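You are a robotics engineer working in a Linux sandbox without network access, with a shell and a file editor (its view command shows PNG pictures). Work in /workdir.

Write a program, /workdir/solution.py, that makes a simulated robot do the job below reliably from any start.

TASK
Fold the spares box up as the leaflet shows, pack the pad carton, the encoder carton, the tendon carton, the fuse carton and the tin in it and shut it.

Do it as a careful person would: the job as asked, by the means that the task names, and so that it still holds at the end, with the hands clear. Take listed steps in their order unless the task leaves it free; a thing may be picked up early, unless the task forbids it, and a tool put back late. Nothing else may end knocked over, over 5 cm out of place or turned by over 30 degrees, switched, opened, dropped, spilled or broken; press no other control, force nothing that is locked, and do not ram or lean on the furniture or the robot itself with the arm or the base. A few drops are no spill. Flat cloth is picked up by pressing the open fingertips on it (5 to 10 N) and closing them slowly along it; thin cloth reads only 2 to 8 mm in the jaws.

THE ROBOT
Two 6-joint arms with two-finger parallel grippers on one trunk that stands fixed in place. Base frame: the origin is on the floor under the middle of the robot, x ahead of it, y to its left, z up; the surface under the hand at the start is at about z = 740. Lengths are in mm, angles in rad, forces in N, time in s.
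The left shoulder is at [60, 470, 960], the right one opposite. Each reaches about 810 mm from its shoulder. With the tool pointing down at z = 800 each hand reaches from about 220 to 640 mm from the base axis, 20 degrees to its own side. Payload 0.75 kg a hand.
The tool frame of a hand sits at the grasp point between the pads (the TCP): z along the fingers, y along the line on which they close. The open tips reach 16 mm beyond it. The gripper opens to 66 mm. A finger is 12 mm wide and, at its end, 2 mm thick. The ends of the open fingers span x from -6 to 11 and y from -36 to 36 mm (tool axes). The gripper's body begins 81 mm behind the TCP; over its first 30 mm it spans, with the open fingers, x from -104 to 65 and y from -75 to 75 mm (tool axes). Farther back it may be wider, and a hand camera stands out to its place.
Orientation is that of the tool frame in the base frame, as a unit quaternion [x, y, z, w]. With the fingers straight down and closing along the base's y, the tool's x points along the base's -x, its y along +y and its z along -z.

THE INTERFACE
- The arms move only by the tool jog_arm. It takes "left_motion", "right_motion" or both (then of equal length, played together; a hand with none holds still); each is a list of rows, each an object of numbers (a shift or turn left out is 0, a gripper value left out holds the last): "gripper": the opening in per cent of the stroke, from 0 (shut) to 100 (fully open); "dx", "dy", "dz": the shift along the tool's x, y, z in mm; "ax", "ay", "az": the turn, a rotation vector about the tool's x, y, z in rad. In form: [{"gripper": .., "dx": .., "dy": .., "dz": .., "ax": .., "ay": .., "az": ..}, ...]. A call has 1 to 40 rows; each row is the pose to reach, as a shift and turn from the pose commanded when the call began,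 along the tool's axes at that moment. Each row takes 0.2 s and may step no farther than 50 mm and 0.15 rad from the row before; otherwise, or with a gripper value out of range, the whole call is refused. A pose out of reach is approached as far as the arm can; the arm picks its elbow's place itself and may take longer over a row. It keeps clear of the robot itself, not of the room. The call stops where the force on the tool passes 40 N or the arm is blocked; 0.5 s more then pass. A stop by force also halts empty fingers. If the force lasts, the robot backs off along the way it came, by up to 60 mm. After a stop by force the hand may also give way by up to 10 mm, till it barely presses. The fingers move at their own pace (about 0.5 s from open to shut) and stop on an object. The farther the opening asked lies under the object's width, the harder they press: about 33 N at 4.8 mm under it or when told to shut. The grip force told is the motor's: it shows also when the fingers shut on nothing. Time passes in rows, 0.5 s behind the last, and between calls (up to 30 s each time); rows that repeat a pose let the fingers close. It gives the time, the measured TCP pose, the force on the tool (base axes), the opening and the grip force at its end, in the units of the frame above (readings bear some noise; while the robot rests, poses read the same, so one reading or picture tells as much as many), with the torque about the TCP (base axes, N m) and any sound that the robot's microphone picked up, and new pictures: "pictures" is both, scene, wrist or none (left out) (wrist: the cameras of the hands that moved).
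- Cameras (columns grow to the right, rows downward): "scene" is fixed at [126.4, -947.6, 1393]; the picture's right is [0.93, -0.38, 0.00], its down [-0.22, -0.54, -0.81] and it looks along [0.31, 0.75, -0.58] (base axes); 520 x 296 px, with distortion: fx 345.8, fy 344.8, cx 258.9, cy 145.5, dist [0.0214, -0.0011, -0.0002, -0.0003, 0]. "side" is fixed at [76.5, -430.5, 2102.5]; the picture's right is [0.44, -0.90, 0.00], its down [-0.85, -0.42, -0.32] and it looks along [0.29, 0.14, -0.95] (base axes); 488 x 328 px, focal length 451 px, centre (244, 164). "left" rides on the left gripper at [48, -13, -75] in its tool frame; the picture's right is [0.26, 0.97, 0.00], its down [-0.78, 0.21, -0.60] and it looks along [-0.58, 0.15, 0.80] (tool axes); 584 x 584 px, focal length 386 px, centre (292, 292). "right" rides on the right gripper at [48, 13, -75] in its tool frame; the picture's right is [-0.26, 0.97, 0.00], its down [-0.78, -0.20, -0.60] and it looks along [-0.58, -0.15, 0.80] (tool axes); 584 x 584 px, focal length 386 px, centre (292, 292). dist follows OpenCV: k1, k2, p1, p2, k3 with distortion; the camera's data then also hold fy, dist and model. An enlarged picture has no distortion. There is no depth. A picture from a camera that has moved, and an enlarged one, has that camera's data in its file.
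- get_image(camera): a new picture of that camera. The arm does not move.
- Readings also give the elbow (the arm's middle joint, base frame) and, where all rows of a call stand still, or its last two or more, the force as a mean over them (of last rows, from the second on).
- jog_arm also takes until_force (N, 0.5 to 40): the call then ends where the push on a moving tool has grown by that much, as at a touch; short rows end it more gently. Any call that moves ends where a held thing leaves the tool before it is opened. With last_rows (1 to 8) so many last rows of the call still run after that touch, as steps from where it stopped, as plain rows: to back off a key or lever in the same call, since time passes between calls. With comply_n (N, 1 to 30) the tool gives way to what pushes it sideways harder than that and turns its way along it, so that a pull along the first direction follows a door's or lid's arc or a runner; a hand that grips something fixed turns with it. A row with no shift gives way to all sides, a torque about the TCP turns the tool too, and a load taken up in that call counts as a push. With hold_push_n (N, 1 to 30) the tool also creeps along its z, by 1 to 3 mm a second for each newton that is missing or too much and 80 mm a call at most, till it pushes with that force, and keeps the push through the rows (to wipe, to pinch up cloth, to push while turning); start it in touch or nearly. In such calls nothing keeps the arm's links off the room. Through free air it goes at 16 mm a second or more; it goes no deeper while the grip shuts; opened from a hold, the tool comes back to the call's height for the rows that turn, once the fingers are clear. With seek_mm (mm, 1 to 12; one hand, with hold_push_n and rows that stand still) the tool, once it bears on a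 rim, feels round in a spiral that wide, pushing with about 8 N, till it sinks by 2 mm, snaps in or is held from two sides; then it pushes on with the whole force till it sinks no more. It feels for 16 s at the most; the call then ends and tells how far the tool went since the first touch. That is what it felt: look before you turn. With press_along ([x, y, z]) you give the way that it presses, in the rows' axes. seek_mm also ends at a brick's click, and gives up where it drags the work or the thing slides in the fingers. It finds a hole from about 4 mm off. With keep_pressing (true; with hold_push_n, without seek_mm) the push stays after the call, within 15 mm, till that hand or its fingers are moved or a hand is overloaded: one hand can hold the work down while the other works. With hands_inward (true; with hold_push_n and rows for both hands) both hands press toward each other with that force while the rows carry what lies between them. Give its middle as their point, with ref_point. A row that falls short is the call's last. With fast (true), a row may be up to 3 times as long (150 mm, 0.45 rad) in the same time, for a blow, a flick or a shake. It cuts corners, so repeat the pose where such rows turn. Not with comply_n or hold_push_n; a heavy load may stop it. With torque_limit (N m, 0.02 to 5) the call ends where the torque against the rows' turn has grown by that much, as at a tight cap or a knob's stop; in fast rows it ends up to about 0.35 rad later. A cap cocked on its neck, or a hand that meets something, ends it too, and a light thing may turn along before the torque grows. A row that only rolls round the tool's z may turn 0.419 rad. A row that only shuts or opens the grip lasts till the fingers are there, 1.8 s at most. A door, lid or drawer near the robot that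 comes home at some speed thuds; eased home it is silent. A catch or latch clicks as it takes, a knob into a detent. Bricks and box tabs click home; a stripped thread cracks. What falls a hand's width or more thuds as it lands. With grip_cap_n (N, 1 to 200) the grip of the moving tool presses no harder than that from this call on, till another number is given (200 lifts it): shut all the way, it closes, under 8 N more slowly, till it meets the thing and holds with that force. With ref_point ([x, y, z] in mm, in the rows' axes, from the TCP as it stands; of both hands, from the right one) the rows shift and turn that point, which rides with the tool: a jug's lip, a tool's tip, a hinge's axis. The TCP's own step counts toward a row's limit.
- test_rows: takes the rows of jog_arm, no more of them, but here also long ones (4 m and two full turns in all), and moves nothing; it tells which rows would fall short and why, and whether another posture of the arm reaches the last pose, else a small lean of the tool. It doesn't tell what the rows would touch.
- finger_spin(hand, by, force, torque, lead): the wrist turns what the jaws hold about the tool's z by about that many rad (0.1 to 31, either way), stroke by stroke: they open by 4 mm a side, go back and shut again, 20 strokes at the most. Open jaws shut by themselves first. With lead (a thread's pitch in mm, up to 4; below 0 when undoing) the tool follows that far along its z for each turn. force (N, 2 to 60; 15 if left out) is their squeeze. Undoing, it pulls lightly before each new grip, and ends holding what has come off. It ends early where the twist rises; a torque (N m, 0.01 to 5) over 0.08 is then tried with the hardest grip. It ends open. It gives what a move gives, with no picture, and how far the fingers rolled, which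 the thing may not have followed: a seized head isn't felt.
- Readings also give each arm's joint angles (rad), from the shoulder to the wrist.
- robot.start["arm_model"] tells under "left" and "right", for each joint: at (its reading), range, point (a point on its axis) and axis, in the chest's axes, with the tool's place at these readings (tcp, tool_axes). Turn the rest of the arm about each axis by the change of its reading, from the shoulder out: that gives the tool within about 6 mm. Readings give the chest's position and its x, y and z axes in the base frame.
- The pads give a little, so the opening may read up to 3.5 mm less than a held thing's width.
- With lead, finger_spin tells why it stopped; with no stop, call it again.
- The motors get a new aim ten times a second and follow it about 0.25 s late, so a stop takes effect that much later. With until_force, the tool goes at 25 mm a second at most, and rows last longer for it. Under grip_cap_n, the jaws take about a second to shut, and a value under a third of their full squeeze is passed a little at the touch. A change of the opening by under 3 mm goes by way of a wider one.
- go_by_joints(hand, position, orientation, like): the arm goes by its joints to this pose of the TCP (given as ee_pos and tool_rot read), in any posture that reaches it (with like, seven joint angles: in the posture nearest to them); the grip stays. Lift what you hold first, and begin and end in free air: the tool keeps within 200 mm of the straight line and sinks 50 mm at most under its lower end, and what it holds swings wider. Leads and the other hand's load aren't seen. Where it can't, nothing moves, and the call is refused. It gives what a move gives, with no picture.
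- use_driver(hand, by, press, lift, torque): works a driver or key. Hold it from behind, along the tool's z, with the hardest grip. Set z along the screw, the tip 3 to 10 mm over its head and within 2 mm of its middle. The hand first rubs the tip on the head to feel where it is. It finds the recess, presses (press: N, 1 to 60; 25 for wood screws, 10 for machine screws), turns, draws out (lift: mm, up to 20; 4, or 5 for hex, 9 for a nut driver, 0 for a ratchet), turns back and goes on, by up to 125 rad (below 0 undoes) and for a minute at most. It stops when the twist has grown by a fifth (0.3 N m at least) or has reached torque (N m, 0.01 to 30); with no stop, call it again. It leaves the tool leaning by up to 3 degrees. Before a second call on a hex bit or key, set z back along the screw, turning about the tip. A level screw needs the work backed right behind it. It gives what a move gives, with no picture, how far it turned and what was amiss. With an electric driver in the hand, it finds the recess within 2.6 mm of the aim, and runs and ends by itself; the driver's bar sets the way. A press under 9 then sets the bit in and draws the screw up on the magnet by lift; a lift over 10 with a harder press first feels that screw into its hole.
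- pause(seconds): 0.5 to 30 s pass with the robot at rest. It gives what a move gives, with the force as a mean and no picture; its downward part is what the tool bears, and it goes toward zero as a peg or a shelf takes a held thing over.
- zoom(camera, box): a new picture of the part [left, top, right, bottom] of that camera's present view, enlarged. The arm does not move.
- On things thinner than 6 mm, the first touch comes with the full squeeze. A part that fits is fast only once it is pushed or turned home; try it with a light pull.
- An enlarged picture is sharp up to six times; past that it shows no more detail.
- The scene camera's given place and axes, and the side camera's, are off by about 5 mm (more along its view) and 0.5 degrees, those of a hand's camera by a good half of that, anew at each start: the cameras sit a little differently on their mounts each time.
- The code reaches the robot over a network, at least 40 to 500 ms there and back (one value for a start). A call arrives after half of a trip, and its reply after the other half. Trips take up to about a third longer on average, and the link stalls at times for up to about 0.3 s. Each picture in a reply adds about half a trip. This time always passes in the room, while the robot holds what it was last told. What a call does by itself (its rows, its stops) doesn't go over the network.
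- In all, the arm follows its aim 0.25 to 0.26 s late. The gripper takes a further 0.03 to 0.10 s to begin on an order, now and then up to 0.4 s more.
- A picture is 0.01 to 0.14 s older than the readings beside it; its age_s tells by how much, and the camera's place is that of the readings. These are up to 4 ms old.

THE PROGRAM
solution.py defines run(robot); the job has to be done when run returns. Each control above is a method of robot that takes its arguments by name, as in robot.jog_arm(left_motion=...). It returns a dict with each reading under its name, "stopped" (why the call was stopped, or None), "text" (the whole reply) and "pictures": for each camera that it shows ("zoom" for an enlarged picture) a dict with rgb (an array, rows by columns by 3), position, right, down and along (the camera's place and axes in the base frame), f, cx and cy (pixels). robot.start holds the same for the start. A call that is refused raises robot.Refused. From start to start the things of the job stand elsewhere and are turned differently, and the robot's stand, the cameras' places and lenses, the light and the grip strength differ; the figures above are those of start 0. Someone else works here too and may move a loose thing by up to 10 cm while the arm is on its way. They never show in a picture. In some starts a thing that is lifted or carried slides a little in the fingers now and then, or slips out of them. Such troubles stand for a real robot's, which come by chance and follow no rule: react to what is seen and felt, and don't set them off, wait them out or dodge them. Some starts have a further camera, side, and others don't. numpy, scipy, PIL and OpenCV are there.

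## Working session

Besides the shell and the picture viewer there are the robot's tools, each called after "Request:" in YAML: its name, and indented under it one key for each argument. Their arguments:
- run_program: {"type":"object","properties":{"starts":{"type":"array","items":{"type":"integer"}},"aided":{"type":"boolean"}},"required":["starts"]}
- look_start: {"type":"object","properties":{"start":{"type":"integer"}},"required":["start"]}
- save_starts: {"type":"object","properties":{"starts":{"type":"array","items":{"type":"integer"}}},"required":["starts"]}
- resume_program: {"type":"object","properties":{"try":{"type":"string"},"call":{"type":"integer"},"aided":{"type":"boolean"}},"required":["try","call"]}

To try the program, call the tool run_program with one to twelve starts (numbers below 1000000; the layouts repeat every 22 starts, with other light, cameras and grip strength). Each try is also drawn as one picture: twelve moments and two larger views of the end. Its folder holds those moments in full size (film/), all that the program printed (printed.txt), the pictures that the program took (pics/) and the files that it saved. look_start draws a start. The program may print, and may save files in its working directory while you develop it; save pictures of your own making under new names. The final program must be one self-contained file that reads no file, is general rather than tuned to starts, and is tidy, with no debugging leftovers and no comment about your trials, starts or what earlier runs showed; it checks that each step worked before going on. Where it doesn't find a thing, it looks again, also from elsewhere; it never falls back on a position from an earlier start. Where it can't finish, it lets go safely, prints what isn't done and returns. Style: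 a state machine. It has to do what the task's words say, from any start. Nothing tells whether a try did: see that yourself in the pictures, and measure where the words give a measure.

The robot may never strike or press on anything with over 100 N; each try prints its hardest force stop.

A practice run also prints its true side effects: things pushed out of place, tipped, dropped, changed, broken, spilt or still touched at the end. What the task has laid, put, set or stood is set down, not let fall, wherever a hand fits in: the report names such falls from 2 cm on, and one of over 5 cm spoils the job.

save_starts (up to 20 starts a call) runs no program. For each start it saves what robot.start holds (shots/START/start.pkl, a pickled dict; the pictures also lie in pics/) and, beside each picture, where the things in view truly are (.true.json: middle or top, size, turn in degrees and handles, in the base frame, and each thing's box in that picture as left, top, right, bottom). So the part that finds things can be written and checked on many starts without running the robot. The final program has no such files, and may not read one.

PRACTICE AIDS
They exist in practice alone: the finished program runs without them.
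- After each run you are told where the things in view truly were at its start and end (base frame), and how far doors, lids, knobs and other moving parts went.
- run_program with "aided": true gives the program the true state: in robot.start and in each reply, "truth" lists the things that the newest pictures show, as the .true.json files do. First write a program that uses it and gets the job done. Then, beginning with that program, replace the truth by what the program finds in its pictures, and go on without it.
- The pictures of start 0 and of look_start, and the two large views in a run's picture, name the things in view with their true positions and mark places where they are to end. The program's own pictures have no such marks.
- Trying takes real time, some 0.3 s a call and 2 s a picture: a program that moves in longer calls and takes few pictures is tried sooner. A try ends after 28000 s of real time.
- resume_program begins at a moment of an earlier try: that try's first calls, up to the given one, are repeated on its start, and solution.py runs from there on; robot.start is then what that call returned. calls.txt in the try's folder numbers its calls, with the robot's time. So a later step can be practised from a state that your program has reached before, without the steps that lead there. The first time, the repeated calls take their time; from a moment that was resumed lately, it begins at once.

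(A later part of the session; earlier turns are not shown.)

Request:
run_program:
  starts: [0,1,2,3,4,5,7,17]
  aided: true

```text
start 0: the program ran to its end; ended at 1490 s after 740 calls; force stops 0; side effects: none; picture: runs/082_start0/film.png
truly, at the start (base frame, mm): spares box middle [360.0, -265.0, 742.0], turned -152.0 degrees; pad carton middle [457.0, 20.0, 749.0], turned -128.0 degrees; spares box inside top [361.0, -267.0, 743.0], turned -152.0 degrees; encoder carton middle [557.0, -66.0, 750.0], turned 175.0 degrees; tendon carton middle [582.0, 55.0, 749.0], turned 145.0 degrees; fuse carton middle [351.0, 91.0, 749.0], turned -154.0 degrees; tin middle [485.0, -106.0, 749.0], turned 98.0 degrees; spares box left front ear middle [403.0, -116.0, 742.0], turned to -0.0 degrees (shut 90.0, open 0.0); spares box inner wall middle [281.0, -115.0, 742.0], turned to 0.0 degrees (shut 90.0, open 0.0); spares box wall top middle [295.0, -140.0, 742.0], turned to -0.0 degrees (shut 90.0, open 0.0); spares box front wall middle [308.0, -166.0, 742.0], turned to -0.0 degrees (shut 90.0, open 0.0); spares box right side middle [265.0, -315.0, 742.0], turned to -0.0 degrees (shut 90.0, open 0.0); spares box back wall middle [412.0, -364.0, 742.0], turned to -0.1 degrees (shut 90.0, open 0.0); spares box left side middle [455.0, -215.0, 742.0], turned to -0.0 degrees (shut 90.0, open 0.0); spares box right back ear middle [317.0, -414.0, 742.0], turned to -0.0 degrees (shut 90.0, open 0.0); spares box right front ear middle [213.0, -215.0, 742.0], turned to -0.0 degrees (shut 90.0, open 0.0)
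truly, at the end (base frame, mm): spares box middle [362.0, -32.0, 741.0], turned 177.0 degrees; pad carton middle [327.0, -71.0, 752.0], turned -92.0 degrees; spares box inside top [362.0, -34.0, 743.0], turned 177.0 degrees; encoder carton middle [392.0, -79.0, 753.0], turned -92.0 degrees; tendon carton middle [329.0, 7.0, 752.0], turned 91.0 degrees; fuse carton middle [392.0, 11.0, 752.0], turned -179.0 degrees; tin middle [390.0, -27.0, 752.0], turned -174.0 degrees; spares box back wall middle [358.0, -120.0, 767.0], turned to 87.7 degrees (shut 90.0, open 0.0); spares box right back ear middle [305.0, -113.0, 767.0], turned to 89.8 degrees (shut 90.0, open 0.0); spares box left back ear middle [411.0, -118.0, 767.0], turned to 89.8 degrees (shut 90.0, open 0.0); spares box wall top middle [365.0, 51.0, 793.0], turned to 82.1 degrees (shut 90.0, open 0.0); spares box right front ear middle [313.0, 53.0, 767.0], turned to 89.6 degrees (shut 90.0, open 0.0); spares box front wall middle [366.0, 54.0, 767.0], turned to 89.6 degrees (shut 90.0, open 0.0); spares box lid middle [361.0, -39.0, 790.0], turned to 94.2 degrees (shut 90.0, open 0.0); spares box inner wall middle [365.0, 48.0, 768.0], turned to 98.2 degrees (shut 90.0, open 0.0); spares box lid flap middle [365.0, 43.0, 766.0], turned to 84.2 degrees (shut 90.0, open 0.0)
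truly, parts that move: spares box left front ear turns from 90 (shut) to 0 (open) degrees: -0 at the start, -12.7 to 149.8 on the way, 89.6 at the end; spares box inner wall turns from 90 (shut) to 0 (open) degrees: 0 at the start, 0 to 109.3 on the way, 98.2 at the end; spares box wall top turns from 90 (shut) to 0 (open) degrees: -0 at the start, -0 to 94 on the way, 82.1 at the end; spares box front wall turns from 90 (shut) to 0 (open) degrees: -0 at the start, -0.2 to 91.4 on the way, 89.6 at the end; spares box right side turns from 90 (shut) to 0 (open) degrees: -0 at the start, -0.2 to 141.4 on the way, 89.5 at the end; spares box back wall turns from 90 (shut) to 0 (open) degrees: -0.1 at the start, -1.4 to 90.5 on the way, 87.7 at the end; spares box left side turns from 90 (shut) to 0 (open) degrees: -0 at the start, -0 to 142.4 on the way, 89.5 at the end; spares box right back ear turns from 90 (shut) to 0 (open) degrees: -0 at the start, -14.1 to 149.9 on the way, 89.8 at the end
Trouble with the side walls: the right hand has not got the card.
The box is folded, packed and shut.

start 1: the program ran to its end; ended at 1437 s after 801 calls; force stops 0; side effects: none; picture: runs/082_start1/film.png
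truly, at the start (base frame, mm): spares box middle [414.0, -131.0, 741.0], turned 167.0 degrees; pad carton middle [397.0, 126.0, 749.0], turned -133.0 degrees; spares box inside top [414.0, -132.0, 743.0], turned 167.0 degrees; encoder carton middle [493.0, 282.0, 750.0], turned -4.0 degrees; tendon carton middle [570.0, 101.0, 749.0], turned 128.0 degrees; fuse carton middle [304.0, 121.0, 749.0], turned -138.0 degrees; tin middle [586.0, 221.0, 749.0], turned 96.0 degrees; spares box right side middle [310.0, -106.0, 741.0], turned to -0.0 degrees (shut 90.0, open 0.0); spares box right front ear middle [336.0, 4.0, 741.0], turned to -0.0 degrees (shut 90.0, open 0.0); spares box inner wall middle [454.0, 34.0, 741.0], turned to -0.0 degrees (shut 90.0, open 0.0); spares box wall top middle [447.0, 7.0, 741.0], turned to -0.0 degrees (shut 90.0, open 0.0); spares box front wall middle [440.0, -22.0, 741.0], turned to -0.0 degrees (shut 90.0, open 0.0); spares box right back ear middle [284.0, -215.0, 741.0], turned to 0.0 degrees (shut 90.0, open 0.0); spares box back wall middle [388.0, -240.0, 741.0], turned to -0.0 degrees (shut 90.0, open 0.0); spares box left front ear middle [544.0, -46.0, 741.0], turned to -0.0 degrees (shut 90.0, open 0.0); spares box left side middle [518.0, -156.0, 741.0], turned to -0.0 degrees (shut 90.0, open 0.0)
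truly, at the end (base frame, mm): spares box middle [381.0, -18.0, 741.0], turned 176.0 degrees; pad carton middle [345.0, -53.0, 752.0], turned 86.0 degrees; spares box inside top [381.0, -20.0, 743.0], turned 176.0 degrees; encoder carton middle [406.0, -67.0, 753.0], turned -94.0 degrees; tendon carton middle [349.0, 18.0, 752.0], turned 86.0 degrees; fuse carton middle [413.0, 21.0, 752.0], turned 176.0 degrees; tin middle [410.0, -19.0, 752.0], turned 2.0 degrees; tennis ball middle [343.0, -583.0, 777.0], turned -48.0 degrees; small white tray middle [343.0, -583.0, 751.0], turned -48.0 degrees; spares box back wall middle [374.0, -105.0, 767.0], turned to 88.5 degrees (shut 90.0, open 0.0); spares box left back ear middle [428.0, -106.0, 767.0], turned to 89.5 degrees (shut 90.0, open 0.0); spares box wall top middle [387.0, 65.0, 793.0], turned to 75.3 degrees (shut 90.0, open 0.0); spares box front wall middle [388.0, 68.0, 767.0], turned to 89.7 degrees (shut 90.0, open 0.0); spares box inner wall middle [387.0, 61.0, 769.0], turned to 103.6 degrees (shut 90.0, open 0.0); spares box lid flap middle [387.0, 57.0, 767.0], turned to 86.9 degrees (shut 90.0, open 0.0); spares box left front ear middle [440.0, 61.0, 767.0], turned to 89.6 degrees (shut 90.0, open 0.0)
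truly, parts that move: spares box right side turns from 90 (shut) to 0 (open) degrees: -0 at the start, -0 to 140.2 on the way, 89.4 at the end; spares box right front ear turns from 90 (shut) to 0 (open) degrees: -0 at the start, -11.6 to 150.3 on the way, 89.6 at the end; spares box inner wall turns from 90 (shut) to 0 (open) degrees: -0 at the start, -0 to 125.6 on the way, 103.6 at the end; spares box wall top turns from 90 (shut) to 0 (open) degrees: -0 at the start, -0.1 to 79.8 on the way, 75.3 at the end; spares box front wall turns from 90 (shut) to 0 (open) degrees: -0 at the start, -0.3 to 92.6 on the way, 89.7 at the end; spares box right back ear turns from 90 (shut) to 0 (open) degrees: 0 at the start, -11.6 to 150.2 on the way, 89.5 at the end; spares box back wall turns from 90 (shut) to 0 (open) degrees: -0 at the start, -0.9 to 90.5 on the way, 88.5 at the end; spares box left front ear turns from 90 (shut) to 0 (open) degrees: -0 at the start, -7.6 to 148.8 on the way, 89.6 at the end
Trouble with the front wall: the box does not look as it should.
The box is folded, packed and shut.

start 2: the program ran to its end; ended at 1247 s after 706 calls; force stops 0; side effects: none; picture: runs/082_start2/film.png
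truly, at the start (base frame, mm): spares box middle [433.0, -151.0, 741.0], turned 176.0 degrees; pad carton middle [326.0, 60.0, 749.0], turned 157.0 degrees; spares box inside top [433.0, -153.0, 743.0], turned 176.0 degrees; encoder carton middle [505.0, 153.0, 750.0], turned 67.0 degrees; tendon carton middle [325.0, 253.0, 749.0], turned 34.0 degrees; fuse carton middle [578.0, 156.0, 749.0], turned -41.0 degrees; tin middle [371.0, 163.0, 749.0], turned -116.0 degrees; spares box right side middle [326.0, -143.0, 741.0], turned to -0.0 degrees (shut 90.0, open 0.0); spares box right front ear middle [335.0, -31.0, 741.0], turned to -0.0 degrees (shut 90.0, open 0.0); spares box front wall middle [441.0, -39.0, 741.0], turned to -0.0 degrees (shut 90.0, open 0.0); spares box right back ear middle [318.0, -255.0, 741.0], turned to 0.0 degrees (shut 90.0, open 0.0); spares box wall top middle [444.0, -11.0, 741.0], turned to -0.0 degrees (shut 90.0, open 0.0); spares box inner wall middle [446.0, 18.0, 741.0], turned to -0.0 degrees (shut 90.0, open 0.0); spares box back wall middle [424.0, -263.0, 741.0], turned to -0.0 degrees (shut 90.0, open 0.0); spares box left side middle [540.0, -160.0, 741.0], turned to -0.0 degrees (shut 90.0, open 0.0); spares box left front ear middle [548.0, -47.0, 741.0], turned to -0.0 degrees (shut 90.0, open 0.0)
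truly, at the end (base frame, mm): spares box middle [354.0, -71.0, 741.0], turned -179.0 degrees; pad carton middle [497.0, 258.0, 749.0], turned 155.0 degrees; spares box inside top [354.0, -73.0, 743.0], turned -179.0 degrees; encoder carton middle [573.0, 303.0, 750.0], turned 44.0 degrees; tendon carton middle [325.0, 253.0, 749.0], turned 34.0 degrees; fuse carton middle [578.0, 156.0, 749.0], turned -41.0 degrees; tin middle [407.0, 244.0, 749.0], turned -116.0 degrees; spares box lid flap middle [358.0, -393.0, 742.0], turned to 0.0 degrees (shut 90.0, open 0.0); spares box lid middle [356.0, -291.0, 741.0], turned to -0.0 degrees (shut 90.0, open 0.0); spares box right lid wing middle [260.0, -295.0, 742.0], turned to 0.1 degrees (shut 90.0, open 0.0); spares box left lid wing middle [453.0, -293.0, 742.0], turned to 0.3 degrees (shut 90.0, open 0.0); spares box right back ear middle [298.0, -158.0, 771.0], turned to 84.4 degrees (shut 90.0, open 0.0); spares box back wall middle [355.0, -184.0, 741.0], turned to 0.0 degrees (shut 90.0, open 0.0); tennis ball middle [546.0, -552.0, 777.0], turned -73.0 degrees; spares box left back ear middle [411.0, -157.0, 770.0], turned to 83.6 degrees (shut 90.0, open 0.0); small white tray middle [546.0, -552.0, 751.0], turned -73.0 degrees
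truly, parts that move: spares box right side turns from 90 (shut) to 0 (open) degrees: -0 at the start, -0 to 141.5 on the way, 81.9 at the end; spares box right front ear turns from 90 (shut) to 0 (open) degrees: -0 at the start, -14.4 to 150.3 on the way, 85.8 at the end; spares box front wall turns from 90 (shut) to 0 (open) degrees: -0 at the start, -0.2 to 92 on the way, 51.8 at the end; spares box right back ear turns from 90 (shut) to 0 (open) degrees: 0 at the start, -14.3 to 151 on the way, 84.4 at the end; spares box wall top turns from 90 (shut) to 0 (open) degrees: -0 at the start, -1.7 to 70.8 on the way, 35.3 at the end; spares box inner wall turns from 90 (shut) to 0 (open) degrees: -0 at the start, -0.5 to 127.7 on the way, 75.1 at the end; spares box back wall turns from 90 (shut) to 0 (open) degrees: -0 at the start, -1 to 0.4 on the way, 0 at the end; spares box left side turns from 90 (shut) to 0 (open) degrees: -0 at the start, -0 to 141.8 on the way, 83.8 at the end
Trouble with the front wall: something holds the left hand off its path.
Trouble with the front wall: something holds the left hand off its path.
Not done: the front wall; the lid's wings and flap; the back wall; the packing; shutting the lid.

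start 3: the program ran to its end; ended at 1662 s after 921 calls; force stops 0; side effects: none; picture: runs/082_start3/film.png
truly, at the start (base frame, mm): spares box middle [423.0, -46.0, 742.0], turned 175.0 degrees; pad carton middle [346.0, 125.0, 752.0], turned -156.0 degrees; spares box inside top [423.0, -48.0, 743.0], turned 175.0 degrees; encoder carton middle [336.0, 265.0, 750.0], turned -65.0 degrees; tendon carton middle [499.0, 131.0, 752.0], turned 133.0 degrees; fuse carton middle [623.0, 122.0, 749.0], turned 138.0 degrees; tin middle [435.0, 266.0, 749.0], turned -168.0 degrees; spares box inner wall middle [437.0, 123.0, 741.0], turned to 0.0 degrees (shut 90.0, open 0.0); spares box right side middle [316.0, -37.0, 742.0], turned to -0.0 degrees (shut 90.0, open 0.0); spares box wall top middle [434.0, 95.0, 741.0], turned to -0.0 degrees (shut 90.0, open 0.0); spares box right back ear middle [307.0, -149.0, 741.0], turned to 0.0 degrees (shut 90.0, open 0.0); spares box front wall middle [432.0, 66.0, 741.0], turned to -0.0 degrees (shut 90.0, open 0.0); spares box right front ear middle [325.0, 75.0, 741.0], turned to -0.0 degrees (shut 90.0, open 0.0); spares box back wall middle [414.0, -158.0, 741.0], turned to 0.0 degrees (shut 90.0, open 0.0); spares box right lid wing middle [309.0, -260.0, 741.0], turned to 0.0 degrees (shut 90.0, open 0.0); spares box left front ear middle [539.0, 57.0, 742.0], turned to -0.0 degrees (shut 90.0, open 0.0)
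truly, at the end (base frame, mm): spares box middle [380.0, -36.0, 741.0], turned 179.0 degrees; pad carton middle [346.0, -75.0, 752.0], turned 89.0 degrees; spares box inside top [380.0, -37.0, 743.0], turned 179.0 degrees; encoder carton middle [407.0, -86.0, 753.0], turned 89.0 degrees; tendon carton middle [347.0, -1.0, 752.0], turned 89.0 degrees; fuse carton middle [408.0, 7.0, 752.0], turned 0.0 degrees; tin middle [408.0, -35.0, 752.0], turned -93.0 degrees; tennis ball middle [502.0, -581.0, 777.0], turned -54.0 degrees; small white tray middle [502.0, -581.0, 751.0], turned -54.0 degrees; spares box back wall middle [378.0, -123.0, 767.0], turned to 88.2 degrees (shut 90.0, open 0.0); spares box left back ear middle [432.0, -120.0, 767.0], turned to 89.5 degrees (shut 90.0, open 0.0); spares box wall top middle [381.0, 48.0, 793.0], turned to 75.3 degrees (shut 90.0, open 0.0); spares box lid middle [380.0, -42.0, 789.0], turned to 94.1 degrees (shut 90.0, open 0.0); spares box front wall middle [381.0, 51.0, 767.0], turned to 89.7 degrees (shut 90.0, open 0.0); spares box right front ear middle [329.0, 49.0, 767.0], turned to 89.6 degrees (shut 90.0, open 0.0); spares box inner wall middle [381.0, 44.0, 769.0], turned to 103.6 degrees (shut 90.0, open 0.0)
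truly, parts that move: spares box inner wall turns from 90 (shut) to 0 (open) degrees: 0 at the start, -1 to 127.4 on the way, 103.6 at the end; spares box right side turns from 90 (shut) to 0 (open) degrees: -0 at the start, -0 to 145.3 on the way, 89.6 at the end; spares box wall top turns from 90 (shut) to 0 (open) degrees: -0 at the start, -0.9 to 79.9 on the way, 75.3 at the end; spares box right back ear turns from 90 (shut) to 0 (open) degrees: 0 at the start, -19.6 to 150.7 on the way, 90.3 at the end; spares box front wall turns from 90 (shut) to 0 (open) degrees: -0 at the start, -0.2 to 91.1 on the way, 89.7 at the end; spares box right front ear turns from 90 (shut) to 0 (open) degrees: -0 at the start, -19.4 to 150.5 on the way, 89.6 at the end; spares box back wall turns from 90 (shut) to 0 (open) degrees: 0 at the start, -0.8 to 90.5 on the way, 88.2 at the end; spares box right lid wing turns from 90 (shut) to 0 (open) degrees: 0 at the start, 0 to 160.1 on the way, 89.7 at the end
Trouble with the front wall: something holds the left hand off its path.
Trouble with the front wall: the left hand can't reach [384.  28. 750.].
The box is folded, packed and shut.

start 4: the program ran to its end; ended at 1657 s after 857 calls; force stops 0; side effects: none; picture: runs/082_start4/film.png
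truly, at the start (base frame, mm): spares box middle [492.0, -37.0, 741.0], turned -173.0 degrees; pad carton middle [297.0, 30.0, 749.0], turned -177.0 degrees; spares box inside top [493.0, -38.0, 743.0], turned -173.0 degrees; encoder carton middle [364.0, 302.0, 750.0], turned -13.0 degrees; tendon carton middle [441.0, 218.0, 749.0], turned -11.0 degrees; fuse carton middle [581.0, 275.0, 749.0], turned 168.0 degrees; tin middle [582.0, 161.0, 749.0], turned 108.0 degrees; spares box inner wall middle [472.0, 132.0, 741.0], turned to -0.0 degrees (shut 90.0, open 0.0); spares box right side middle [386.0, -50.0, 741.0], turned to -0.0 degrees (shut 90.0, open 0.0); spares box right front ear middle [373.0, 62.0, 741.0], turned to -0.0 degrees (shut 90.0, open 0.0); spares box wall top middle [475.0, 103.0, 741.0], turned to -0.0 degrees (shut 90.0, open 0.0); spares box front wall middle [479.0, 75.0, 741.0], turned to -0.0 degrees (shut 90.0, open 0.0); spares box right back ear middle [400.0, -161.0, 741.0], turned to 0.0 degrees (shut 90.0, open 0.0); spares box left front ear middle [585.0, 88.0, 741.0], turned to -0.0 degrees (shut 90.0, open 0.0); spares box back wall middle [506.0, -148.0, 741.0], turned to -0.0 degrees (shut 90.0, open 0.0); spares box right lid wing middle [423.0, -269.0, 741.0], turned to 0.0 degrees (shut 90.0, open 0.0)
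truly, at the end (base frame, mm): spares box middle [389.0, -45.0, 741.0], turned 178.0 degrees; pad carton middle [423.0, 365.0, 749.0], turned -179.0 degrees; spares box inside top [389.0, -47.0, 743.0], turned 178.0 degrees; encoder carton middle [364.0, 302.0, 750.0], turned -13.0 degrees; tendon carton middle [441.0, 218.0, 749.0], turned -11.0 degrees; fuse carton middle [581.0, 275.0, 749.0], turned 168.0 degrees; tin middle [528.0, 227.0, 749.0], turned 107.0 degrees; spares box lid flap middle [379.0, -336.0, 839.0], turned to 57.8 degrees (shut 90.0, open 0.0); spares box right lid wing middle [306.0, -249.0, 809.0], turned to 91.5 degrees (shut 90.0, open 0.0); spares box lid middle [382.0, -256.0, 789.0], turned to -0.7 degrees (shut 90.0, open 0.0); spares box left lid wing middle [459.0, -254.0, 809.0], turned to 91.3 degrees (shut 90.0, open 0.0); spares box back wall middle [385.0, -156.0, 751.0], turned to 21.5 degrees (shut 90.0, open 0.0); spares box right back ear middle [333.0, -129.0, 768.0], turned to 85.9 degrees (shut 90.0, open 0.0); tennis ball middle [598.0, -525.0, 777.0], turned -125.0 degrees; spares box left back ear middle [440.0, -132.0, 768.0], turned to 86.9 degrees (shut 90.0, open 0.0); small white tray middle [598.0, -525.0, 751.0], turned -125.0 degrees
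truly, parts that move: spares box inner wall turns from 90 (shut) to 0 (open) degrees: -0 at the start, -2.2 to 109.3 on the way, 98.8 at the end; spares box right side turns from 90 (shut) to 0 (open) degrees: -0 at the start, -0 to 143.3 on the way, 88.8 at the end; spares box right front ear turns from 90 (shut) to 0 (open) degrees: -0 at the start, -19.1 to 150.6 on the way, 89.6 at the end; spares box wall top turns from 90 (shut) to 0 (open) degrees: -0 at the start, -0 to 93.7 on the way, 80.3 at the end; spares box front wall turns from 90 (shut) to 0 (open) degrees: -0 at the start, -0.2 to 90.6 on the way, 89.5 at the end; spares box right back ear turns from 90 (shut) to 0 (open) degrees: 0 at the start, -19.1 to 149.7 on the way, 85.9 at the end; spares box left front ear turns from 90 (shut) to 0 (open) degrees: -0 at the start, -9.1 to 149.3 on the way, 89.6 at the end; spares box back wall turns from 90 (shut) to 0 (open) degrees: -0 at the start, -0.7 to 21.5 on the way, 21.5 at the end
Trouble with the packing: the pad carton is not where it was.
Trouble with the packing: the pad carton is nowhere to be seen.
Trouble with the packing: the pad carton is nowhere to be seen.
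Trouble with the packing: the pad carton is nowhere to be seen.
Trouble with the packing: the pad carton is nowhere to be seen.
Trouble with the packing: the pad carton is nowhere to be seen.

start 5: the program ran to its end; ended at 1402 s after 785 calls; force stops 0; side effects: none; picture: runs/082_start5/film.png
truly, at the start (base frame, mm): spares box middle [371.0, -184.0, 741.0], turned 178.0 degrees; pad carton middle [295.0, 175.0, 749.0], turned 79.0 degrees; spares box inside top [371.0, -186.0, 743.0], turned 178.0 degrees; encoder carton middle [600.0, 189.0, 750.0], turned -59.0 degrees; tendon carton middle [464.0, 200.0, 749.0], turned 20.0 degrees; fuse carton middle [532.0, 72.0, 749.0], turned 26.0 degrees; tin middle [321.0, -14.0, 752.0], turned 163.0 degrees; spares box right side middle [264.0, -180.0, 741.0], turned to 0.0 degrees (shut 90.0, open 0.0); spares box front wall middle [376.0, -72.0, 741.0], turned to -0.0 degrees (shut 90.0, open 0.0); spares box right front ear middle [269.0, -67.0, 741.0], turned to 0.0 degrees (shut 90.0, open 0.0); spares box wall top middle [377.0, -43.0, 741.0], turned to 0.0 degrees (shut 90.0, open 0.0); spares box inner wall middle [378.0, -15.0, 741.0], turned to 0.0 degrees (shut 90.0, open 0.0); spares box back wall middle [367.0, -296.0, 741.0], turned to -0.0 degrees (shut 90.0, open 0.0); spares box left side middle [478.0, -188.0, 741.0], turned to -0.0 degrees (shut 90.0, open 0.0); spares box right back ear middle [260.0, -292.0, 741.0], turned to 0.0 degrees (shut 90.0, open 0.0); spares box left front ear middle [483.0, -76.0, 742.0], turned to -0.0 degrees (shut 90.0, open 0.0)
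truly, at the end (base frame, mm): spares box middle [387.0, -24.0, 741.0], turned 177.0 degrees; pad carton middle [353.0, -63.0, 752.0], turned 87.0 degrees; spares box inside top [387.0, -26.0, 743.0], turned 177.0 degrees; encoder carton middle [413.0, -78.0, 753.0], turned -92.0 degrees; tendon carton middle [352.0, 12.0, 752.0], turned -92.0 degrees; fuse carton middle [416.0, 11.0, 752.0], turned -1.0 degrees; tin middle [414.0, -26.0, 752.0], turned -124.0 degrees; spares box back wall middle [382.0, -111.0, 767.0], turned to 88.4 degrees (shut 90.0, open 0.0); spares box right back ear middle [330.0, -104.0, 767.0], turned to 89.5 degrees (shut 90.0, open 0.0); tennis ball middle [475.0, -680.0, 777.0], turned -70.0 degrees; spares box left back ear middle [436.0, -111.0, 767.0], turned to 89.5 degrees (shut 90.0, open 0.0); spares box wall top middle [392.0, 59.0, 793.0], turned to 79.0 degrees (shut 90.0, open 0.0); small white tray middle [475.0, -680.0, 751.0], turned -70.0 degrees; spares box right front ear middle [340.0, 62.0, 767.0], turned to 89.6 degrees (shut 90.0, open 0.0); spares box front wall middle [393.0, 63.0, 767.0], turned to 89.6 degrees (shut 90.0, open 0.0); spares box inner wall middle [392.0, 55.0, 769.0], turned to 100.0 degrees (shut 90.0, open 0.0)
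truly, parts that move: spares box right side turns from 90 (shut) to 0 (open) degrees: 0 at the start, 0 to 141.3 on the way, 89.6 at the end; spares box front wall turns from 90 (shut) to 0 (open) degrees: -0 at the start, -0.2 to 89.8 on the way, 89.6 at the end; spares box right front ear turns from 90 (shut) to 0 (open) degrees: 0 at the start, -13.9 to 150.2 on the way, 89.6 at the end; spares box wall top turns from 90 (shut) to 0 (open) degrees: 0 at the start, 0 to 96.7 on the way, 79 at the end; spares box inner wall turns from 90 (shut) to 0 (open) degrees: 0 at the start, -1.5 to 105.5 on the way, 100 at the end; spares box back wall turns from 90 (shut) to 0 (open) degrees: -0 at the start, -0.8 to 90.5 on the way, 88.4 at the end; spares box left side turns from 90 (shut) to 0 (open) degrees: -0 at the start, -0 to 142.8 on the way, 89.6 at the end; spares box right back ear turns from 90 (shut) to 0 (open) degrees: 0 at the start, -13.9 to 150.5 on the way, 89.5 at the end
Trouble with the front wall: something holds the left hand off its path.
Trouble with shutting the lid: the box does not look as it should.
The box is folded, packed and shut.

start 7: the program ran to its end; ended at 1764 s after 960 calls; force stops 1, the hardest at 40 N; side effects: none; picture: runs/082_start7/film.png
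truly, at the start (base frame, mm): spares box middle [396.0, -54.0, 741.0], turned 146.0 degrees; pad carton middle [369.0, 223.0, 749.0], turned 24.0 degrees; spares box inside top [395.0, -55.0, 743.0], turned 146.0 degrees; encoder carton middle [613.0, 313.0, 750.0], turned 175.0 degrees; tendon carton middle [595.0, 81.0, 749.0], turned -71.0 degrees; fuse carton middle [371.0, 324.0, 749.0], turned 136.0 degrees; tin middle [273.0, 168.0, 749.0], turned 133.0 degrees; spares box right side middle [307.0, 6.0, 741.0], turned to 0.0 degrees (shut 90.0, open 0.0); spares box back wall middle [333.0, -147.0, 741.0], turned to -0.0 degrees (shut 90.0, open 0.0); spares box right back ear middle [245.0, -86.0, 741.0], turned to 0.0 degrees (shut 90.0, open 0.0); spares box front wall middle [459.0, 39.0, 741.0], turned to -0.0 degrees (shut 90.0, open 0.0); spares box right front ear middle [371.0, 99.0, 741.0], turned to -0.0 degrees (shut 90.0, open 0.0); spares box wall top middle [475.0, 63.0, 741.0], turned to -0.0 degrees (shut 90.0, open 0.0); spares box left side middle [485.0, -114.0, 741.0], turned to -0.0 degrees (shut 90.0, open 0.0); spares box inner wall middle [491.0, 86.0, 741.0], turned to -0.0 degrees (shut 90.0, open 0.0); spares box left back ear middle [421.0, -207.0, 741.0], turned to 0.0 degrees (shut 90.0, open 0.0)
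truly, at the end (base frame, mm): spares box middle [369.0, -34.0, 741.0], turned 179.0 degrees; pad carton middle [335.0, -72.0, 752.0], turned -90.0 degrees; spares box inside top [369.0, -35.0, 743.0], turned 179.0 degrees; encoder carton middle [398.0, -82.0, 753.0], turned 90.0 degrees; tendon carton middle [336.0, 1.0, 752.0], turned -90.0 degrees; fuse carton middle [397.0, 11.0, 752.0], turned -1.0 degrees; tin middle [396.0, -34.0, 752.0], turned -92.0 degrees; tennis ball middle [413.0, -526.0, 777.0], turned -99.0 degrees; small white tray middle [413.0, -526.0, 751.0], turned -99.0 degrees; spares box back wall middle [368.0, -121.0, 767.0], turned to 88.0 degrees (shut 90.0, open 0.0); spares box right back ear middle [315.0, -117.0, 767.0], turned to 89.5 degrees (shut 90.0, open 0.0); spares box left back ear middle [421.0, -118.0, 767.0], turned to 89.5 degrees (shut 90.0, open 0.0); servo motor middle [332.0, -720.0, 762.0], turned 80.0 degrees; spares box wall top middle [370.0, 50.0, 793.0], turned to 75.4 degrees (shut 90.0, open 0.0); tendon spool middle [422.0, -720.0, 746.0], turned -90.0 degrees; spares box lid middle [369.0, -40.0, 790.0], turned to 93.5 degrees (shut 90.0, open 0.0)
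truly, parts that move: spares box right side turns from 90 (shut) to 0 (open) degrees: 0 at the start, 0 to 140.7 on the way, 89.5 at the end; spares box back wall turns from 90 (shut) to 0 (open) degrees: -0 at the start, -0.7 to 90.5 on the way, 88 at the end; spares box right back ear turns from 90 (shut) to 0 (open) degrees: 0 at the start, -12.7 to 150.1 on the way, 89.5 at the end; spares box front wall turns from 90 (shut) to 0 (open) degrees: -0 at the start, -0.2 to 91 on the way, 89.7 at the end; spares box right front ear turns from 90 (shut) to 0 (open) degrees: -0 at the start, -12.7 to 149.9 on the way, 89.6 at the end; spares box wall top turns from 90 (shut) to 0 (open) degrees: -0 at the start, -0.1 to 79.8 on the way, 75.4 at the end; spares box left side turns from 90 (shut) to 0 (open) degrees: -0 at the start, -0 to 139.8 on the way, 89.5 at the end; spares box inner wall turns from 90 (shut) to 0 (open) degrees: -0 at the start, -0 to 121.8 on the way, 103.7 at the end
Trouble with the side walls: the right hand has not got the card.
Trouble with the front wall: something holds the left hand off its path.
Trouble with the front wall: something holds the left hand off its path.
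Trouble with the lid's wings and flap: stopped in row 9 (right hand): the force on the tool passed its limit at 40 N (the readings are from after the stop); the commanded pose is now the measured one.

start 17: the program ran to its end; ended at 1136 s after 629 calls; force stops 1, the hardest at 40 N; side effects: none; picture: runs/082_start17/film.png
truly, at the start (base frame, mm): spares box middle [453.0, -50.0, 741.0], turned 165.0 degrees; pad carton middle [388.0, 205.0, 749.0], turned -142.0 degrees; spares box inside top [453.0, -52.0, 743.0], turned 165.0 degrees; encoder carton middle [493.0, 217.0, 750.0], turned 27.0 degrees; tendon carton middle [521.0, 286.0, 749.0], turned -173.0 degrees; fuse carton middle [578.0, 198.0, 749.0], turned 121.0 degrees; tin middle [651.0, 190.0, 749.0], turned 60.0 degrees; spares box right side middle [350.0, -23.0, 741.0], turned to -0.0 degrees (shut 90.0, open 0.0); spares box right back ear middle [322.0, -131.0, 741.0], turned to 0.0 degrees (shut 90.0, open 0.0); spares box right front ear middle [379.0, 86.0, 741.0], turned to -0.0 degrees (shut 90.0, open 0.0); spares box inner wall middle [497.0, 114.0, 741.0], turned to -0.0 degrees (shut 90.0, open 0.0); spares box back wall middle [425.0, -158.0, 741.0], turned to -0.0 degrees (shut 90.0, open 0.0); spares box wall top middle [489.0, 87.0, 741.0], turned to -0.0 degrees (shut 90.0, open 0.0); spares box front wall middle [482.0, 59.0, 741.0], turned to -0.0 degrees (shut 90.0, open 0.0); spares box right lid wing middle [303.0, -241.0, 741.0], turned to 0.0 degrees (shut 90.0, open 0.0); spares box lid middle [398.0, -262.0, 741.0], turned to 0.0 degrees (shut 90.0, open 0.0)
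truly, at the end (base frame, mm): spares box middle [374.0, -44.0, 741.0], turned 179.0 degrees; pad carton middle [341.0, -82.0, 752.0], turned 91.0 degrees; spares box inside top [374.0, -46.0, 743.0], turned 179.0 degrees; encoder carton middle [403.0, -96.0, 753.0], turned -90.0 degrees; tendon carton middle [342.0, -11.0, 752.0], turned 90.0 degrees; fuse carton middle [402.0, 0.0, 752.0], turned -1.0 degrees; tin middle [402.0, -43.0, 752.0], turned 13.0 degrees; tennis ball middle [551.0, -534.0, 777.0], turned -73.0 degrees; spares box back wall middle [374.0, -131.0, 767.0], turned to 88.5 degrees (shut 90.0, open 0.0); spares box right back ear middle [320.0, -127.0, 767.0], turned to 89.5 degrees (shut 90.0, open 0.0); small white tray middle [551.0, -534.0, 751.0], turned -73.0 degrees; spares box left back ear middle [427.0, -128.0, 767.0], turned to 89.5 degrees (shut 90.0, open 0.0); spares box lid middle [374.0, -50.0, 790.0], turned to 93.1 degrees (shut 90.0, open 0.0); spares box right lid wing middle [297.0, -47.0, 770.0], turned to 90.2 degrees (shut 90.0, open 0.0); spares box wall top middle [375.0, 40.0, 793.0], turned to 76.0 degrees (shut 90.0, open 0.0); spares box right side middle [293.0, -43.0, 767.0], turned to 89.4 degrees (shut 90.0, open 0.0)
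truly, parts that move: spares box right side turns from 90 (shut) to 0 (open) degrees: -0 at the start, -0 to 140.2 on the way, 89.4 at the end; spares box right back ear turns from 90 (shut) to 0 (open) degrees: 0 at the start, -11.6 to 150.3 on the way, 89.5 at the end; spares box right front ear turns from 90 (shut) to 0 (open) degrees: -0 at the start, -11.7 to 150.1 on the way, 89.6 at the end; spares box inner wall turns from 90 (shut) to 0 (open) degrees: -0 at the start, -0 to 124.7 on the way, 102.9 at the end; spares box back wall turns from 90 (shut) to 0 (open) degrees: -0 at the start, -1 to 90.5 on the way, 88.5 at the end; spares box wall top turns from 90 (shut) to 0 (open) degrees: -0 at the start, -2.3 to 80.3 on the way, 76 at the end; spares box front wall turns from 90 (shut) to 0 (open) degrees: -0 at the start, -0.2 to 91.6 on the way, 89.6 at the end; spares box right lid wing turns from 90 (shut) to 0 (open) degrees: 0 at the start, 0 to 160.6 on the way, 90.2 at the end
Trouble with the side walls: stopped in row 3 (right hand): the force on the tool passed its limit at 40 N (the readings are from after the stop); the commanded pose is now the measured one.
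The box is folded, packed and shut.
```

```bash
cd /workdir; for d in runs/082*; do echo "== $d"; grep -E "TROUBLE|STOP|heard|END|Error|line " $d/say.txt | cut -c1-170; done
```

```text
== runs/082_start0
  TROUBLE 143 slide the right hand has not got the card
  STOP 366 stopped in row 2 (left hand): the held thing left the tool; the commanded pose is now the  [[10.3, -10.7, 0.5], [1.2, 0.2, 1.7]]
  STOP 426 stopped in row 2 (left hand): the held thing left the tool; the commanded pose is now the  [[0.1, -0.3, 0.6], [0.1, -0.9, 2.1]]
  STOP 427 stopped (left hand): the held thing left the tool; the commanded pose is now the measured  [[-5.0, 4.5, 1.1], [0.3, 0.2, -0.6]]
  STOP 436 stopped in row 18 (left hand): the held thing left the tool; the commanded pose is now the [[2.6, -1.5, 0.1], [-8.1, -3.2, -1.4]]
  STOP 441 stopped in row 2 (left hand): the held thing left the tool; the commanded pose is now the  [[0.0, -1.2, -0.1], [-1.7, 0.0, -1.1]]
   453 heard: click, click
END 740 None t=1490 real=1888 cpu=80 box [362.2 -34.2  -2.9] err [ 0.2 -2.2  0.1] front=90 rim=78(82) inner=102(98) back=87 lid=91(94) flap=89~6(84) s+=89 e++=90 e+-=84(9
== runs/082_start1
  STOP 323 stopped in row 3 (left hand): the held thing left the tool; the commanded pose is now the  [[-1.2, 1.8, -0.1], [-3.5, -2.0, 0.1]]
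  STOP 329 stopped in row 5 (left hand): the held thing left the tool; the commanded pose is now the  [[0.4, 0.1, 1.0], [-7.9, -7.2, 2.3]]
  STOP 331 stopped in row 2 (left hand): the held thing left the tool; the commanded pose is now the  [[0.2, -0.7, 0.4], [0.4, 0.0, 0.5]]
  STOP 338 stopped in row 2 (left hand): the held thing left the tool; the commanded pose is now the  [[3.3, -3.3, 1.3], [3.2, 0.4, 1.7]]
   499 heard: click, click
END 801 None t=1437 real=1969 cpu=86 box [376.9 -20.9  -4.6] err [-4.1 -2.9 -0.6] front=89 rim=78(75) inner=102(104) back=88 lid=88 flap=90~6(87) s+=89 e++=90 e+-=86(90) 
== runs/082_start17
  STOP 162 stopped in row 3 (right hand): the force on the tool passed its limit at 40 N (the reading [[-0.1, 0.2, -0.1], [1.2, 2.9, -0.5]]
  TROUBLE 162 overfold stopped in row 3 (right hand): the force on the tool passed its limit at 40 N (the readings are from after the stop); the commanded pose is now the
  STOP 256 stopped in row 14 (left hand): the held thing left the tool; the commanded pose is now the [[12.9, -20.4, -1.8], [-1.4, -1.4, -1.2]]
  STOP 309 stopped in row 4 (left hand): the held thing left the tool; the commanded pose is now the  [[-1.6, 0.7, 1.1], [-2.6, -2.6, -0.7]]
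   327 heard: click, click
END 629 None t=1134 real=1459 cpu=69 box [377.  -47.4  -1.1] err [ 3.  -3.4 -0.1] front=89 rim=78(76) inner=102 back=87 lid=90(93) flap=88~6 s+=89 e++=90 e+-=85(90) w+=91
== runs/082_start2
  STOP 351 stopped in row 2 (left hand): the held thing left the tool; the commanded pose is now the  [[1.6, -1.6, 0.6], [1.7, 0.1, -0.3]]
  STOP 352 stopped (left hand): the held thing left the tool; the commanded pose is now the measured  [[-3.8, 4.2, -0.3], [1.8, -0.3, 0.2]]
  STOP 353 stopped (left hand): the held thing left the tool; the commanded pose is now the measured  [[4.9, -6.4, 0.8], [1.3, -0.1, -0.4]]
  STOP 355 stopped in row 2 (left hand): the held thing left the tool; the commanded pose is now the  [[10.9, -13.2, -0.9], [1.1, -0.4, 0.0]]
  STOP 358 stopped in row 1 (left hand): the held thing left the tool; the commanded pose is now the  [[5.1, -6.7, -0.9], [0.2, -0.4, 0.1]]
  STOP 362 stopped in row 7 (left hand): the held thing left the tool; the commanded pose is now the  [[2.6, -2.9, 0.2], [0.6, 0.3, -1.0]]
  STOP 365 stopped in row 1 (left hand): the held thing left the tool; the commanded pose is now the  [[11.7, -12.5, -0.1], [0.5, -1.0, -1.3]]
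  TROUBLE 428 roll_front something holds the left hand off its path
  STOP 472 stopped in row 7 (left hand): the held thing left the tool; the commanded pose is now the  [[13.2, -12.8, -0.3], [3.1, 1.1, 1.8]]
  STOP 547 stopped in row 2 (left hand): the held thing left the tool; the commanded pose is now the  [[7.4, -9.5, 0.8], [1.4, -0.6, -0.3]]
  STOP 551 stopped in row 7 (left hand): the held thing left the tool; the commanded pose is now the  [[13.9, -17.6, -0.6], [-0.1, 0.7, 0.0]]
  TROUBLE 613 roll_front something holds the left hand off its path
  STOP 649 stopped in row 2 (left hand): the held thing left the tool; the commanded pose is now the  [[5.2, -6.0, 1.2], [-1.2, -3.9, 2.5]]
  STOP 657 stopped in row 2 (left hand): the held thing left the tool; the commanded pose is now the  [[9.3, -9.7, 0.9], [1.4, 0.2, 0.5]]
  STOP 662 stopped in row 7 (left hand): the held thing left the tool; the commanded pose is now the  [[-3.5, 3.7, -1.2], [3.6, 0.8, 1.2]]
END 706 fold_front t=1247 real=1763 cpu=81 box [356.3 -69.4   1. ] err [2.3 1.6 0. ] front=51 rim=27 inner=83 s+=84 e++=92 e+-=92(84) s-=83 e-+=90 e--=92(84)
== runs/082_start3
  STOP 294 stopped in row 2 (left hand): the held thing left the tool; the commanded pose is now the  [[-0.4, 0.4, -0.1], [-4.8, -4.9, 2.6]]
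  STOP 301 stopped in row 1 (left hand): the held thing left the tool; the commanded pose is now the  [[4.6, -5.6, 3.3], [-3.9, -4.5, 0.6]]
  STOP 302 stopped in row 1 (left hand): the held thing left the tool; the commanded pose is now the  [[4.1, -4.9, -0.3], [-4.4, -4.7, 1.5]]
  STOP 306 stopped in row 3 (left hand): the held thing left the tool; the commanded pose is now the  [[4.7, -4.6, -0.3], [2.5, 2.1, 3.3]]
  STOP 311 stopped in row 2 (left hand): the held thing left the tool; the commanded pose is now the  [[6.9, -9.1, 1.2], [1.6, 0.2, 0.2]]
  STOP 312 stopped (left hand): the held thing left the tool; the commanded pose is now the measured  [[-1.3, 0.8, 2.0], [0.8, -0.3, 1.2]]
  STOP 315 stopped in row 2 (left hand): the held thing left the tool; the commanded pose is now the  [[8.3, -11.2, -0.3], [1.3, 0.6, 0.1]]
  STOP 316 stopped (left hand): the held thing left the tool; the commanded pose is now the measured  [[2.5, -2.4, 1.6], [2.2, 0.2, 1.8]]
  STOP 319 stopped in row 6 (left hand): the held thing left the tool; the commanded pose is now the  [[16.5, -19.3, 0.1], [0.4, 0.2, -0.4]]
  STOP 390 stopped in row 7 (left hand): the held thing left the tool; the commanded pose is now the  [[15.3, -16.0, -1.8], [1.9, 0.5, 0.9]]
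  STOP 445 stopped in row 2 (left hand): the held thing left the tool; the commanded pose is now the  [[3.5, -4.8, -0.2], [-3.2, -3.1, 1.4]]
  STOP 457 stopped in row 6 (left hand): the held thing left the tool; the commanded pose is now the  [[-13.3, 15.2, 1.2], [-1.9, -0.3, -0.1]]
  STOP 515 stopped in row 2 (left hand): the held thing left the tool; the commanded pose is now the  [[3.0, -2.1, 0.1], [-4.9, -4.9, 1.8]]
  TROUBLE 527 roll_front something holds the left hand off its path
  TROUBLE 559 roll_front the left hand can't reach [384.  28. 750.]
  STOP 588 stopped in row 2 (left hand): the held thing left the tool; the commanded pose is now the  [[10.6, -12.4, -4.3], [-2.3, -1.4, -1.0]]
  STOP 593 stopped in row 7 (left hand): the held thing left the tool; the commanded pose is now the  [[14.8, -17.4, 1.6], [-1.8, -0.9, -0.2]]
   616 heard: click, click
END 916 None t=1660 real=2162 cpu=94 box [374.9 -33.8  -0.8] err [-5.1  2.2  0.2] front=90 rim=78(75) inner=102(104) back=87 lid=89(94) flap=89~6 s+=89 e++=90 e+-=83(90) 
== runs/082_start4
  STOP 336 stopped in row 2 (left hand): the held thing left the tool; the commanded pose is now the  [[4.6, -5.1, 1.3], [-0.8, -0.3, 1.5]]
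  STOP 340 stopped in row 1 (left hand): the held thing left the tool; the commanded pose is now the  [[-5.0, 3.9, 1.0], [-0.8, -0.7, 1.3]]
  STOP 345 stopped in row 1 (left hand): the held thing left the tool; the commanded pose is now the  [[-3.2, 3.7, -0.1], [-1.3, -0.8, 0.8]]
  STOP 350 stopped in row 1 (left hand): the held thing left the tool; the commanded pose is now the  [[-3.1, 2.6, 1.0], [-0.7, -1.5, 0.7]]
  STOP 358 stopped in row 2 (left hand): the held thing left the tool; the commanded pose is now the  [[-5.8, 7.5, 1.4], [-1.6, -0.3, -1.2]]
  STOP 359 stopped (left hand): the held thing left the tool; the commanded pose is now the measured  [[-3.9, 4.6, 1.6], [-2.1, -0.3, -1.4]]
  STOP 360 stopped (left hand): the held thing left the tool; the commanded pose is now the measured  [[-5.5, 7.2, 1.6], [-0.5, -0.2, -0.7]]
  STOP 361 stopped in row 1 (left hand): the held thing left the tool; the commanded pose is now the  [[-5.5, 6.1, 0.6], [-2.0, 0.1, -1.0]]
   441 heard: click, click
  TROUBLE 584 transfer the pad carton is not where it was
  TROUBLE 638 search the pad carton is nowhere to be seen
  TROUBLE 690 search the pad carton is nowhere to be seen
  TROUBLE 742 search the pad carton is nowhere to be seen
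  TROUBLE 794 search the pad carton is nowhere to be seen
  TROUBLE 846 search the pad carton is nowhere to be seen
END 857 pack t=1654 real=2094 cpu=102 box [389.6 -41.5  -1.7] err [0.6 3.5 0.3] front=90 rim=78 inner=102 back=21 flap=62(58) s+=89 e++=90 e+-=88 w+=90 s-=89 e-+=90 e--=8
== runs/082_start5
  STOP 325 stopped in row 2 (left hand): the held thing left the tool; the commanded pose is now the  [[4.3, -5.1, 1.0], [-5.5, -3.8, 1.0]]
  STOP 330 stopped in row 1 (left hand): the held thing left the tool; the commanded pose is now the  [[6.2, -7.7, -0.1], [-4.7, -5.2, 1.4]]
  STOP 338 stopped in row 2 (left hand): the held thing left the tool; the commanded pose is now the  [[9.2, -8.8, 0.0], [1.2, 0.4, 1.3]]
  STOP 342 stopped in row 2 (left hand): the held thing left the tool; the commanded pose is now the  [[1.1, -2.3, 3.0], [0.4, -0.3, 0.8]]
  TROUBLE 403 roll_front something holds the left hand off its path
  STOP 444 stopped in row 2 (left hand): the held thing left the tool; the commanded pose is now the  [[5.4, -6.9, 0.2], [-4.5, -4.6, 0.9]]
  STOP 452 stopped in row 2 (left hand): the held thing left the tool; the commanded pose is now the  [[9.3, -10.8, -1.8], [1.8, -0.1, -0.1]]
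   466 heard: click, click
  TROUBLE 740 tuck_flap the box does not look as it should
END 785 None t=1402 real=1901 cpu=92 box [389.  -21.9  -2.9] err [2.  2.1 0.1] front=90 rim=78 inner=102(100) back=86(88) lid=92 flap=89~6 s+=89 e++=90 e+-=86(90) w+=82 s
== runs/082_start7
  TROUBLE 144 stand the right hand has not got the card
  STOP 292 stopped in row 1 (left hand): the held thing left the tool; the commanded pose is now the  [[7.7, -7.4, 1.3], [-1.4, -2.2, -0.5]]
  STOP 293 stopped (left hand): the held thing left the tool; the commanded pose is now the measured  [[4.0, -3.8, 0.6], [-1.1, -0.2, 1.5]]
  STOP 300 stopped in row 2 (left hand): the held thing left the tool; the commanded pose is now the  [[8.2, -9.5, -0.6], [0.1, 0.6, 0.0]]
  STOP 304 stopped in row 2 (left hand): the held thing left the tool; the commanded pose is now the  [[5.7, -8.3, 1.5], [2.3, 0.8, 1.3]]
  STOP 308 stopped in row 7 (left hand): the held thing left the tool; the commanded pose is now the  [[16.2, -18.5, -0.4], [2.5, 0.7, 0.6]]
  STOP 355 stopped in row 2 (left hand): the held thing left the tool; the commanded pose is now the  [[6.8, -6.3, -0.8], [-3.2, -2.6, 2.9]]
  STOP 366 stopped in row 2 (left hand): the held thing left the tool; the commanded pose is now the  [[11.1, -15.5, -0.5], [1.9, 0.0, 0.4]]
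  TROUBLE 369 roll_front something holds the left hand off its path
  STOP 412 stopped in row 7 (left hand): the held thing left the tool; the commanded pose is now the  [[18.7, -19.9, -0.3], [1.8, 0.6, 1.1]]
  STOP 414 stopped (left hand): the held thing left the tool; the commanded pose is now the measured  [[14.3, -14.6, -1.3], [3.2, 0.5, 1.5]]
  STOP 481 stopped in row 2 (left hand): the held thing left the tool; the commanded pose is now the  [[5.3, -4.7, 1.7], [-2.4, -3.4, 1.4]]
  STOP 482 stopped (left hand): the held thing left the tool; the commanded pose is now the measured  [[-0.7, 1.3, 2.3], [-1.7, -1.2, 0.8]]
  STOP 490 stopped in row 2 (left hand): the held thing left the tool; the commanded pose is now the  [[5.0, -6.1, 0.5], [2.1, 0.5, 1.6]]
  TROUBLE 493 roll_front something holds the left hand off its path
  STOP 519 stopped in row 1 (left hand): the held thing left the tool; the commanded pose is now the  [[5.4, -4.7, 2.4], [-2.2, -3.8, 2.0]]
  STOP 520 stopped (left hand): the held thing left the tool; the commanded pose is now the measured  [[-2.5, 2.7, 0.2], [-1.6, -2.2, 0.5]]
  STOP 528 stopped in row 2 (left hand): the held thing left the tool; the commanded pose is now the  [[9.1, -11.8, -2.3], [2.3, 0.2, -0.1]]
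  STOP 531 stopped in row 1 (left hand): the held thing left the tool; the commanded pose is now the  [[3.3, -4.4, -0.1], [2.5, 1.7, 2.2]]
  STOP 535 stopped in row 7 (left hand): the held thing left the tool; the commanded pose is now the  [[15.0, -16.4, 0.1], [2.9, 1.7, 2.5]]
  STOP 593 stopped in row 2 (left hand): the held thing left the tool; the commanded pose is now the  [[4.1, -3.5, 0.0], [-2.3, -3.7, 3.4]]
  STOP 600 stopped in row 1 (left hand): the held thing left the tool; the commanded pose is now the  [[2.8, -4.5, 1.4], [-2.9, -3.7, 3.6]]
  STOP 606 stopped in row 2 (left hand): the held thing left the tool; the commanded pose is now the  [[7.9, -9.2, 0.1], [1.6, 0.5, 1.3]]
  STOP 607 stopped (left hand): the held thing left the tool; the commanded pose is now the measured  [[5.3, -6.5, 1.8], [2.3, -0.1, 0.8]]
   638 heard: click, click
  STOP 696 stopped in row 9 (right hand): the force on the tool passed its limit at 40 N (the reading [[-1.1, -0.3, -0.2], [-8.3, -5.2, 2.7]]
  TROUBLE 696 overfold stopped in row 9 (right hand): the force on the tool passed its limit at 40 N (the readings are from after the stop); the commanded pose is now the
END 958 shut t=1762 real=2317 cpu=105 box [373.4 -32.9  -0.6] err [4.4 1.1 0.4] front=90 rim=78(75) inner=102 back=88 lid=98(94) flap=82~5 s+=89 e++=90 e+-=90~5 w+=89~6 s
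```

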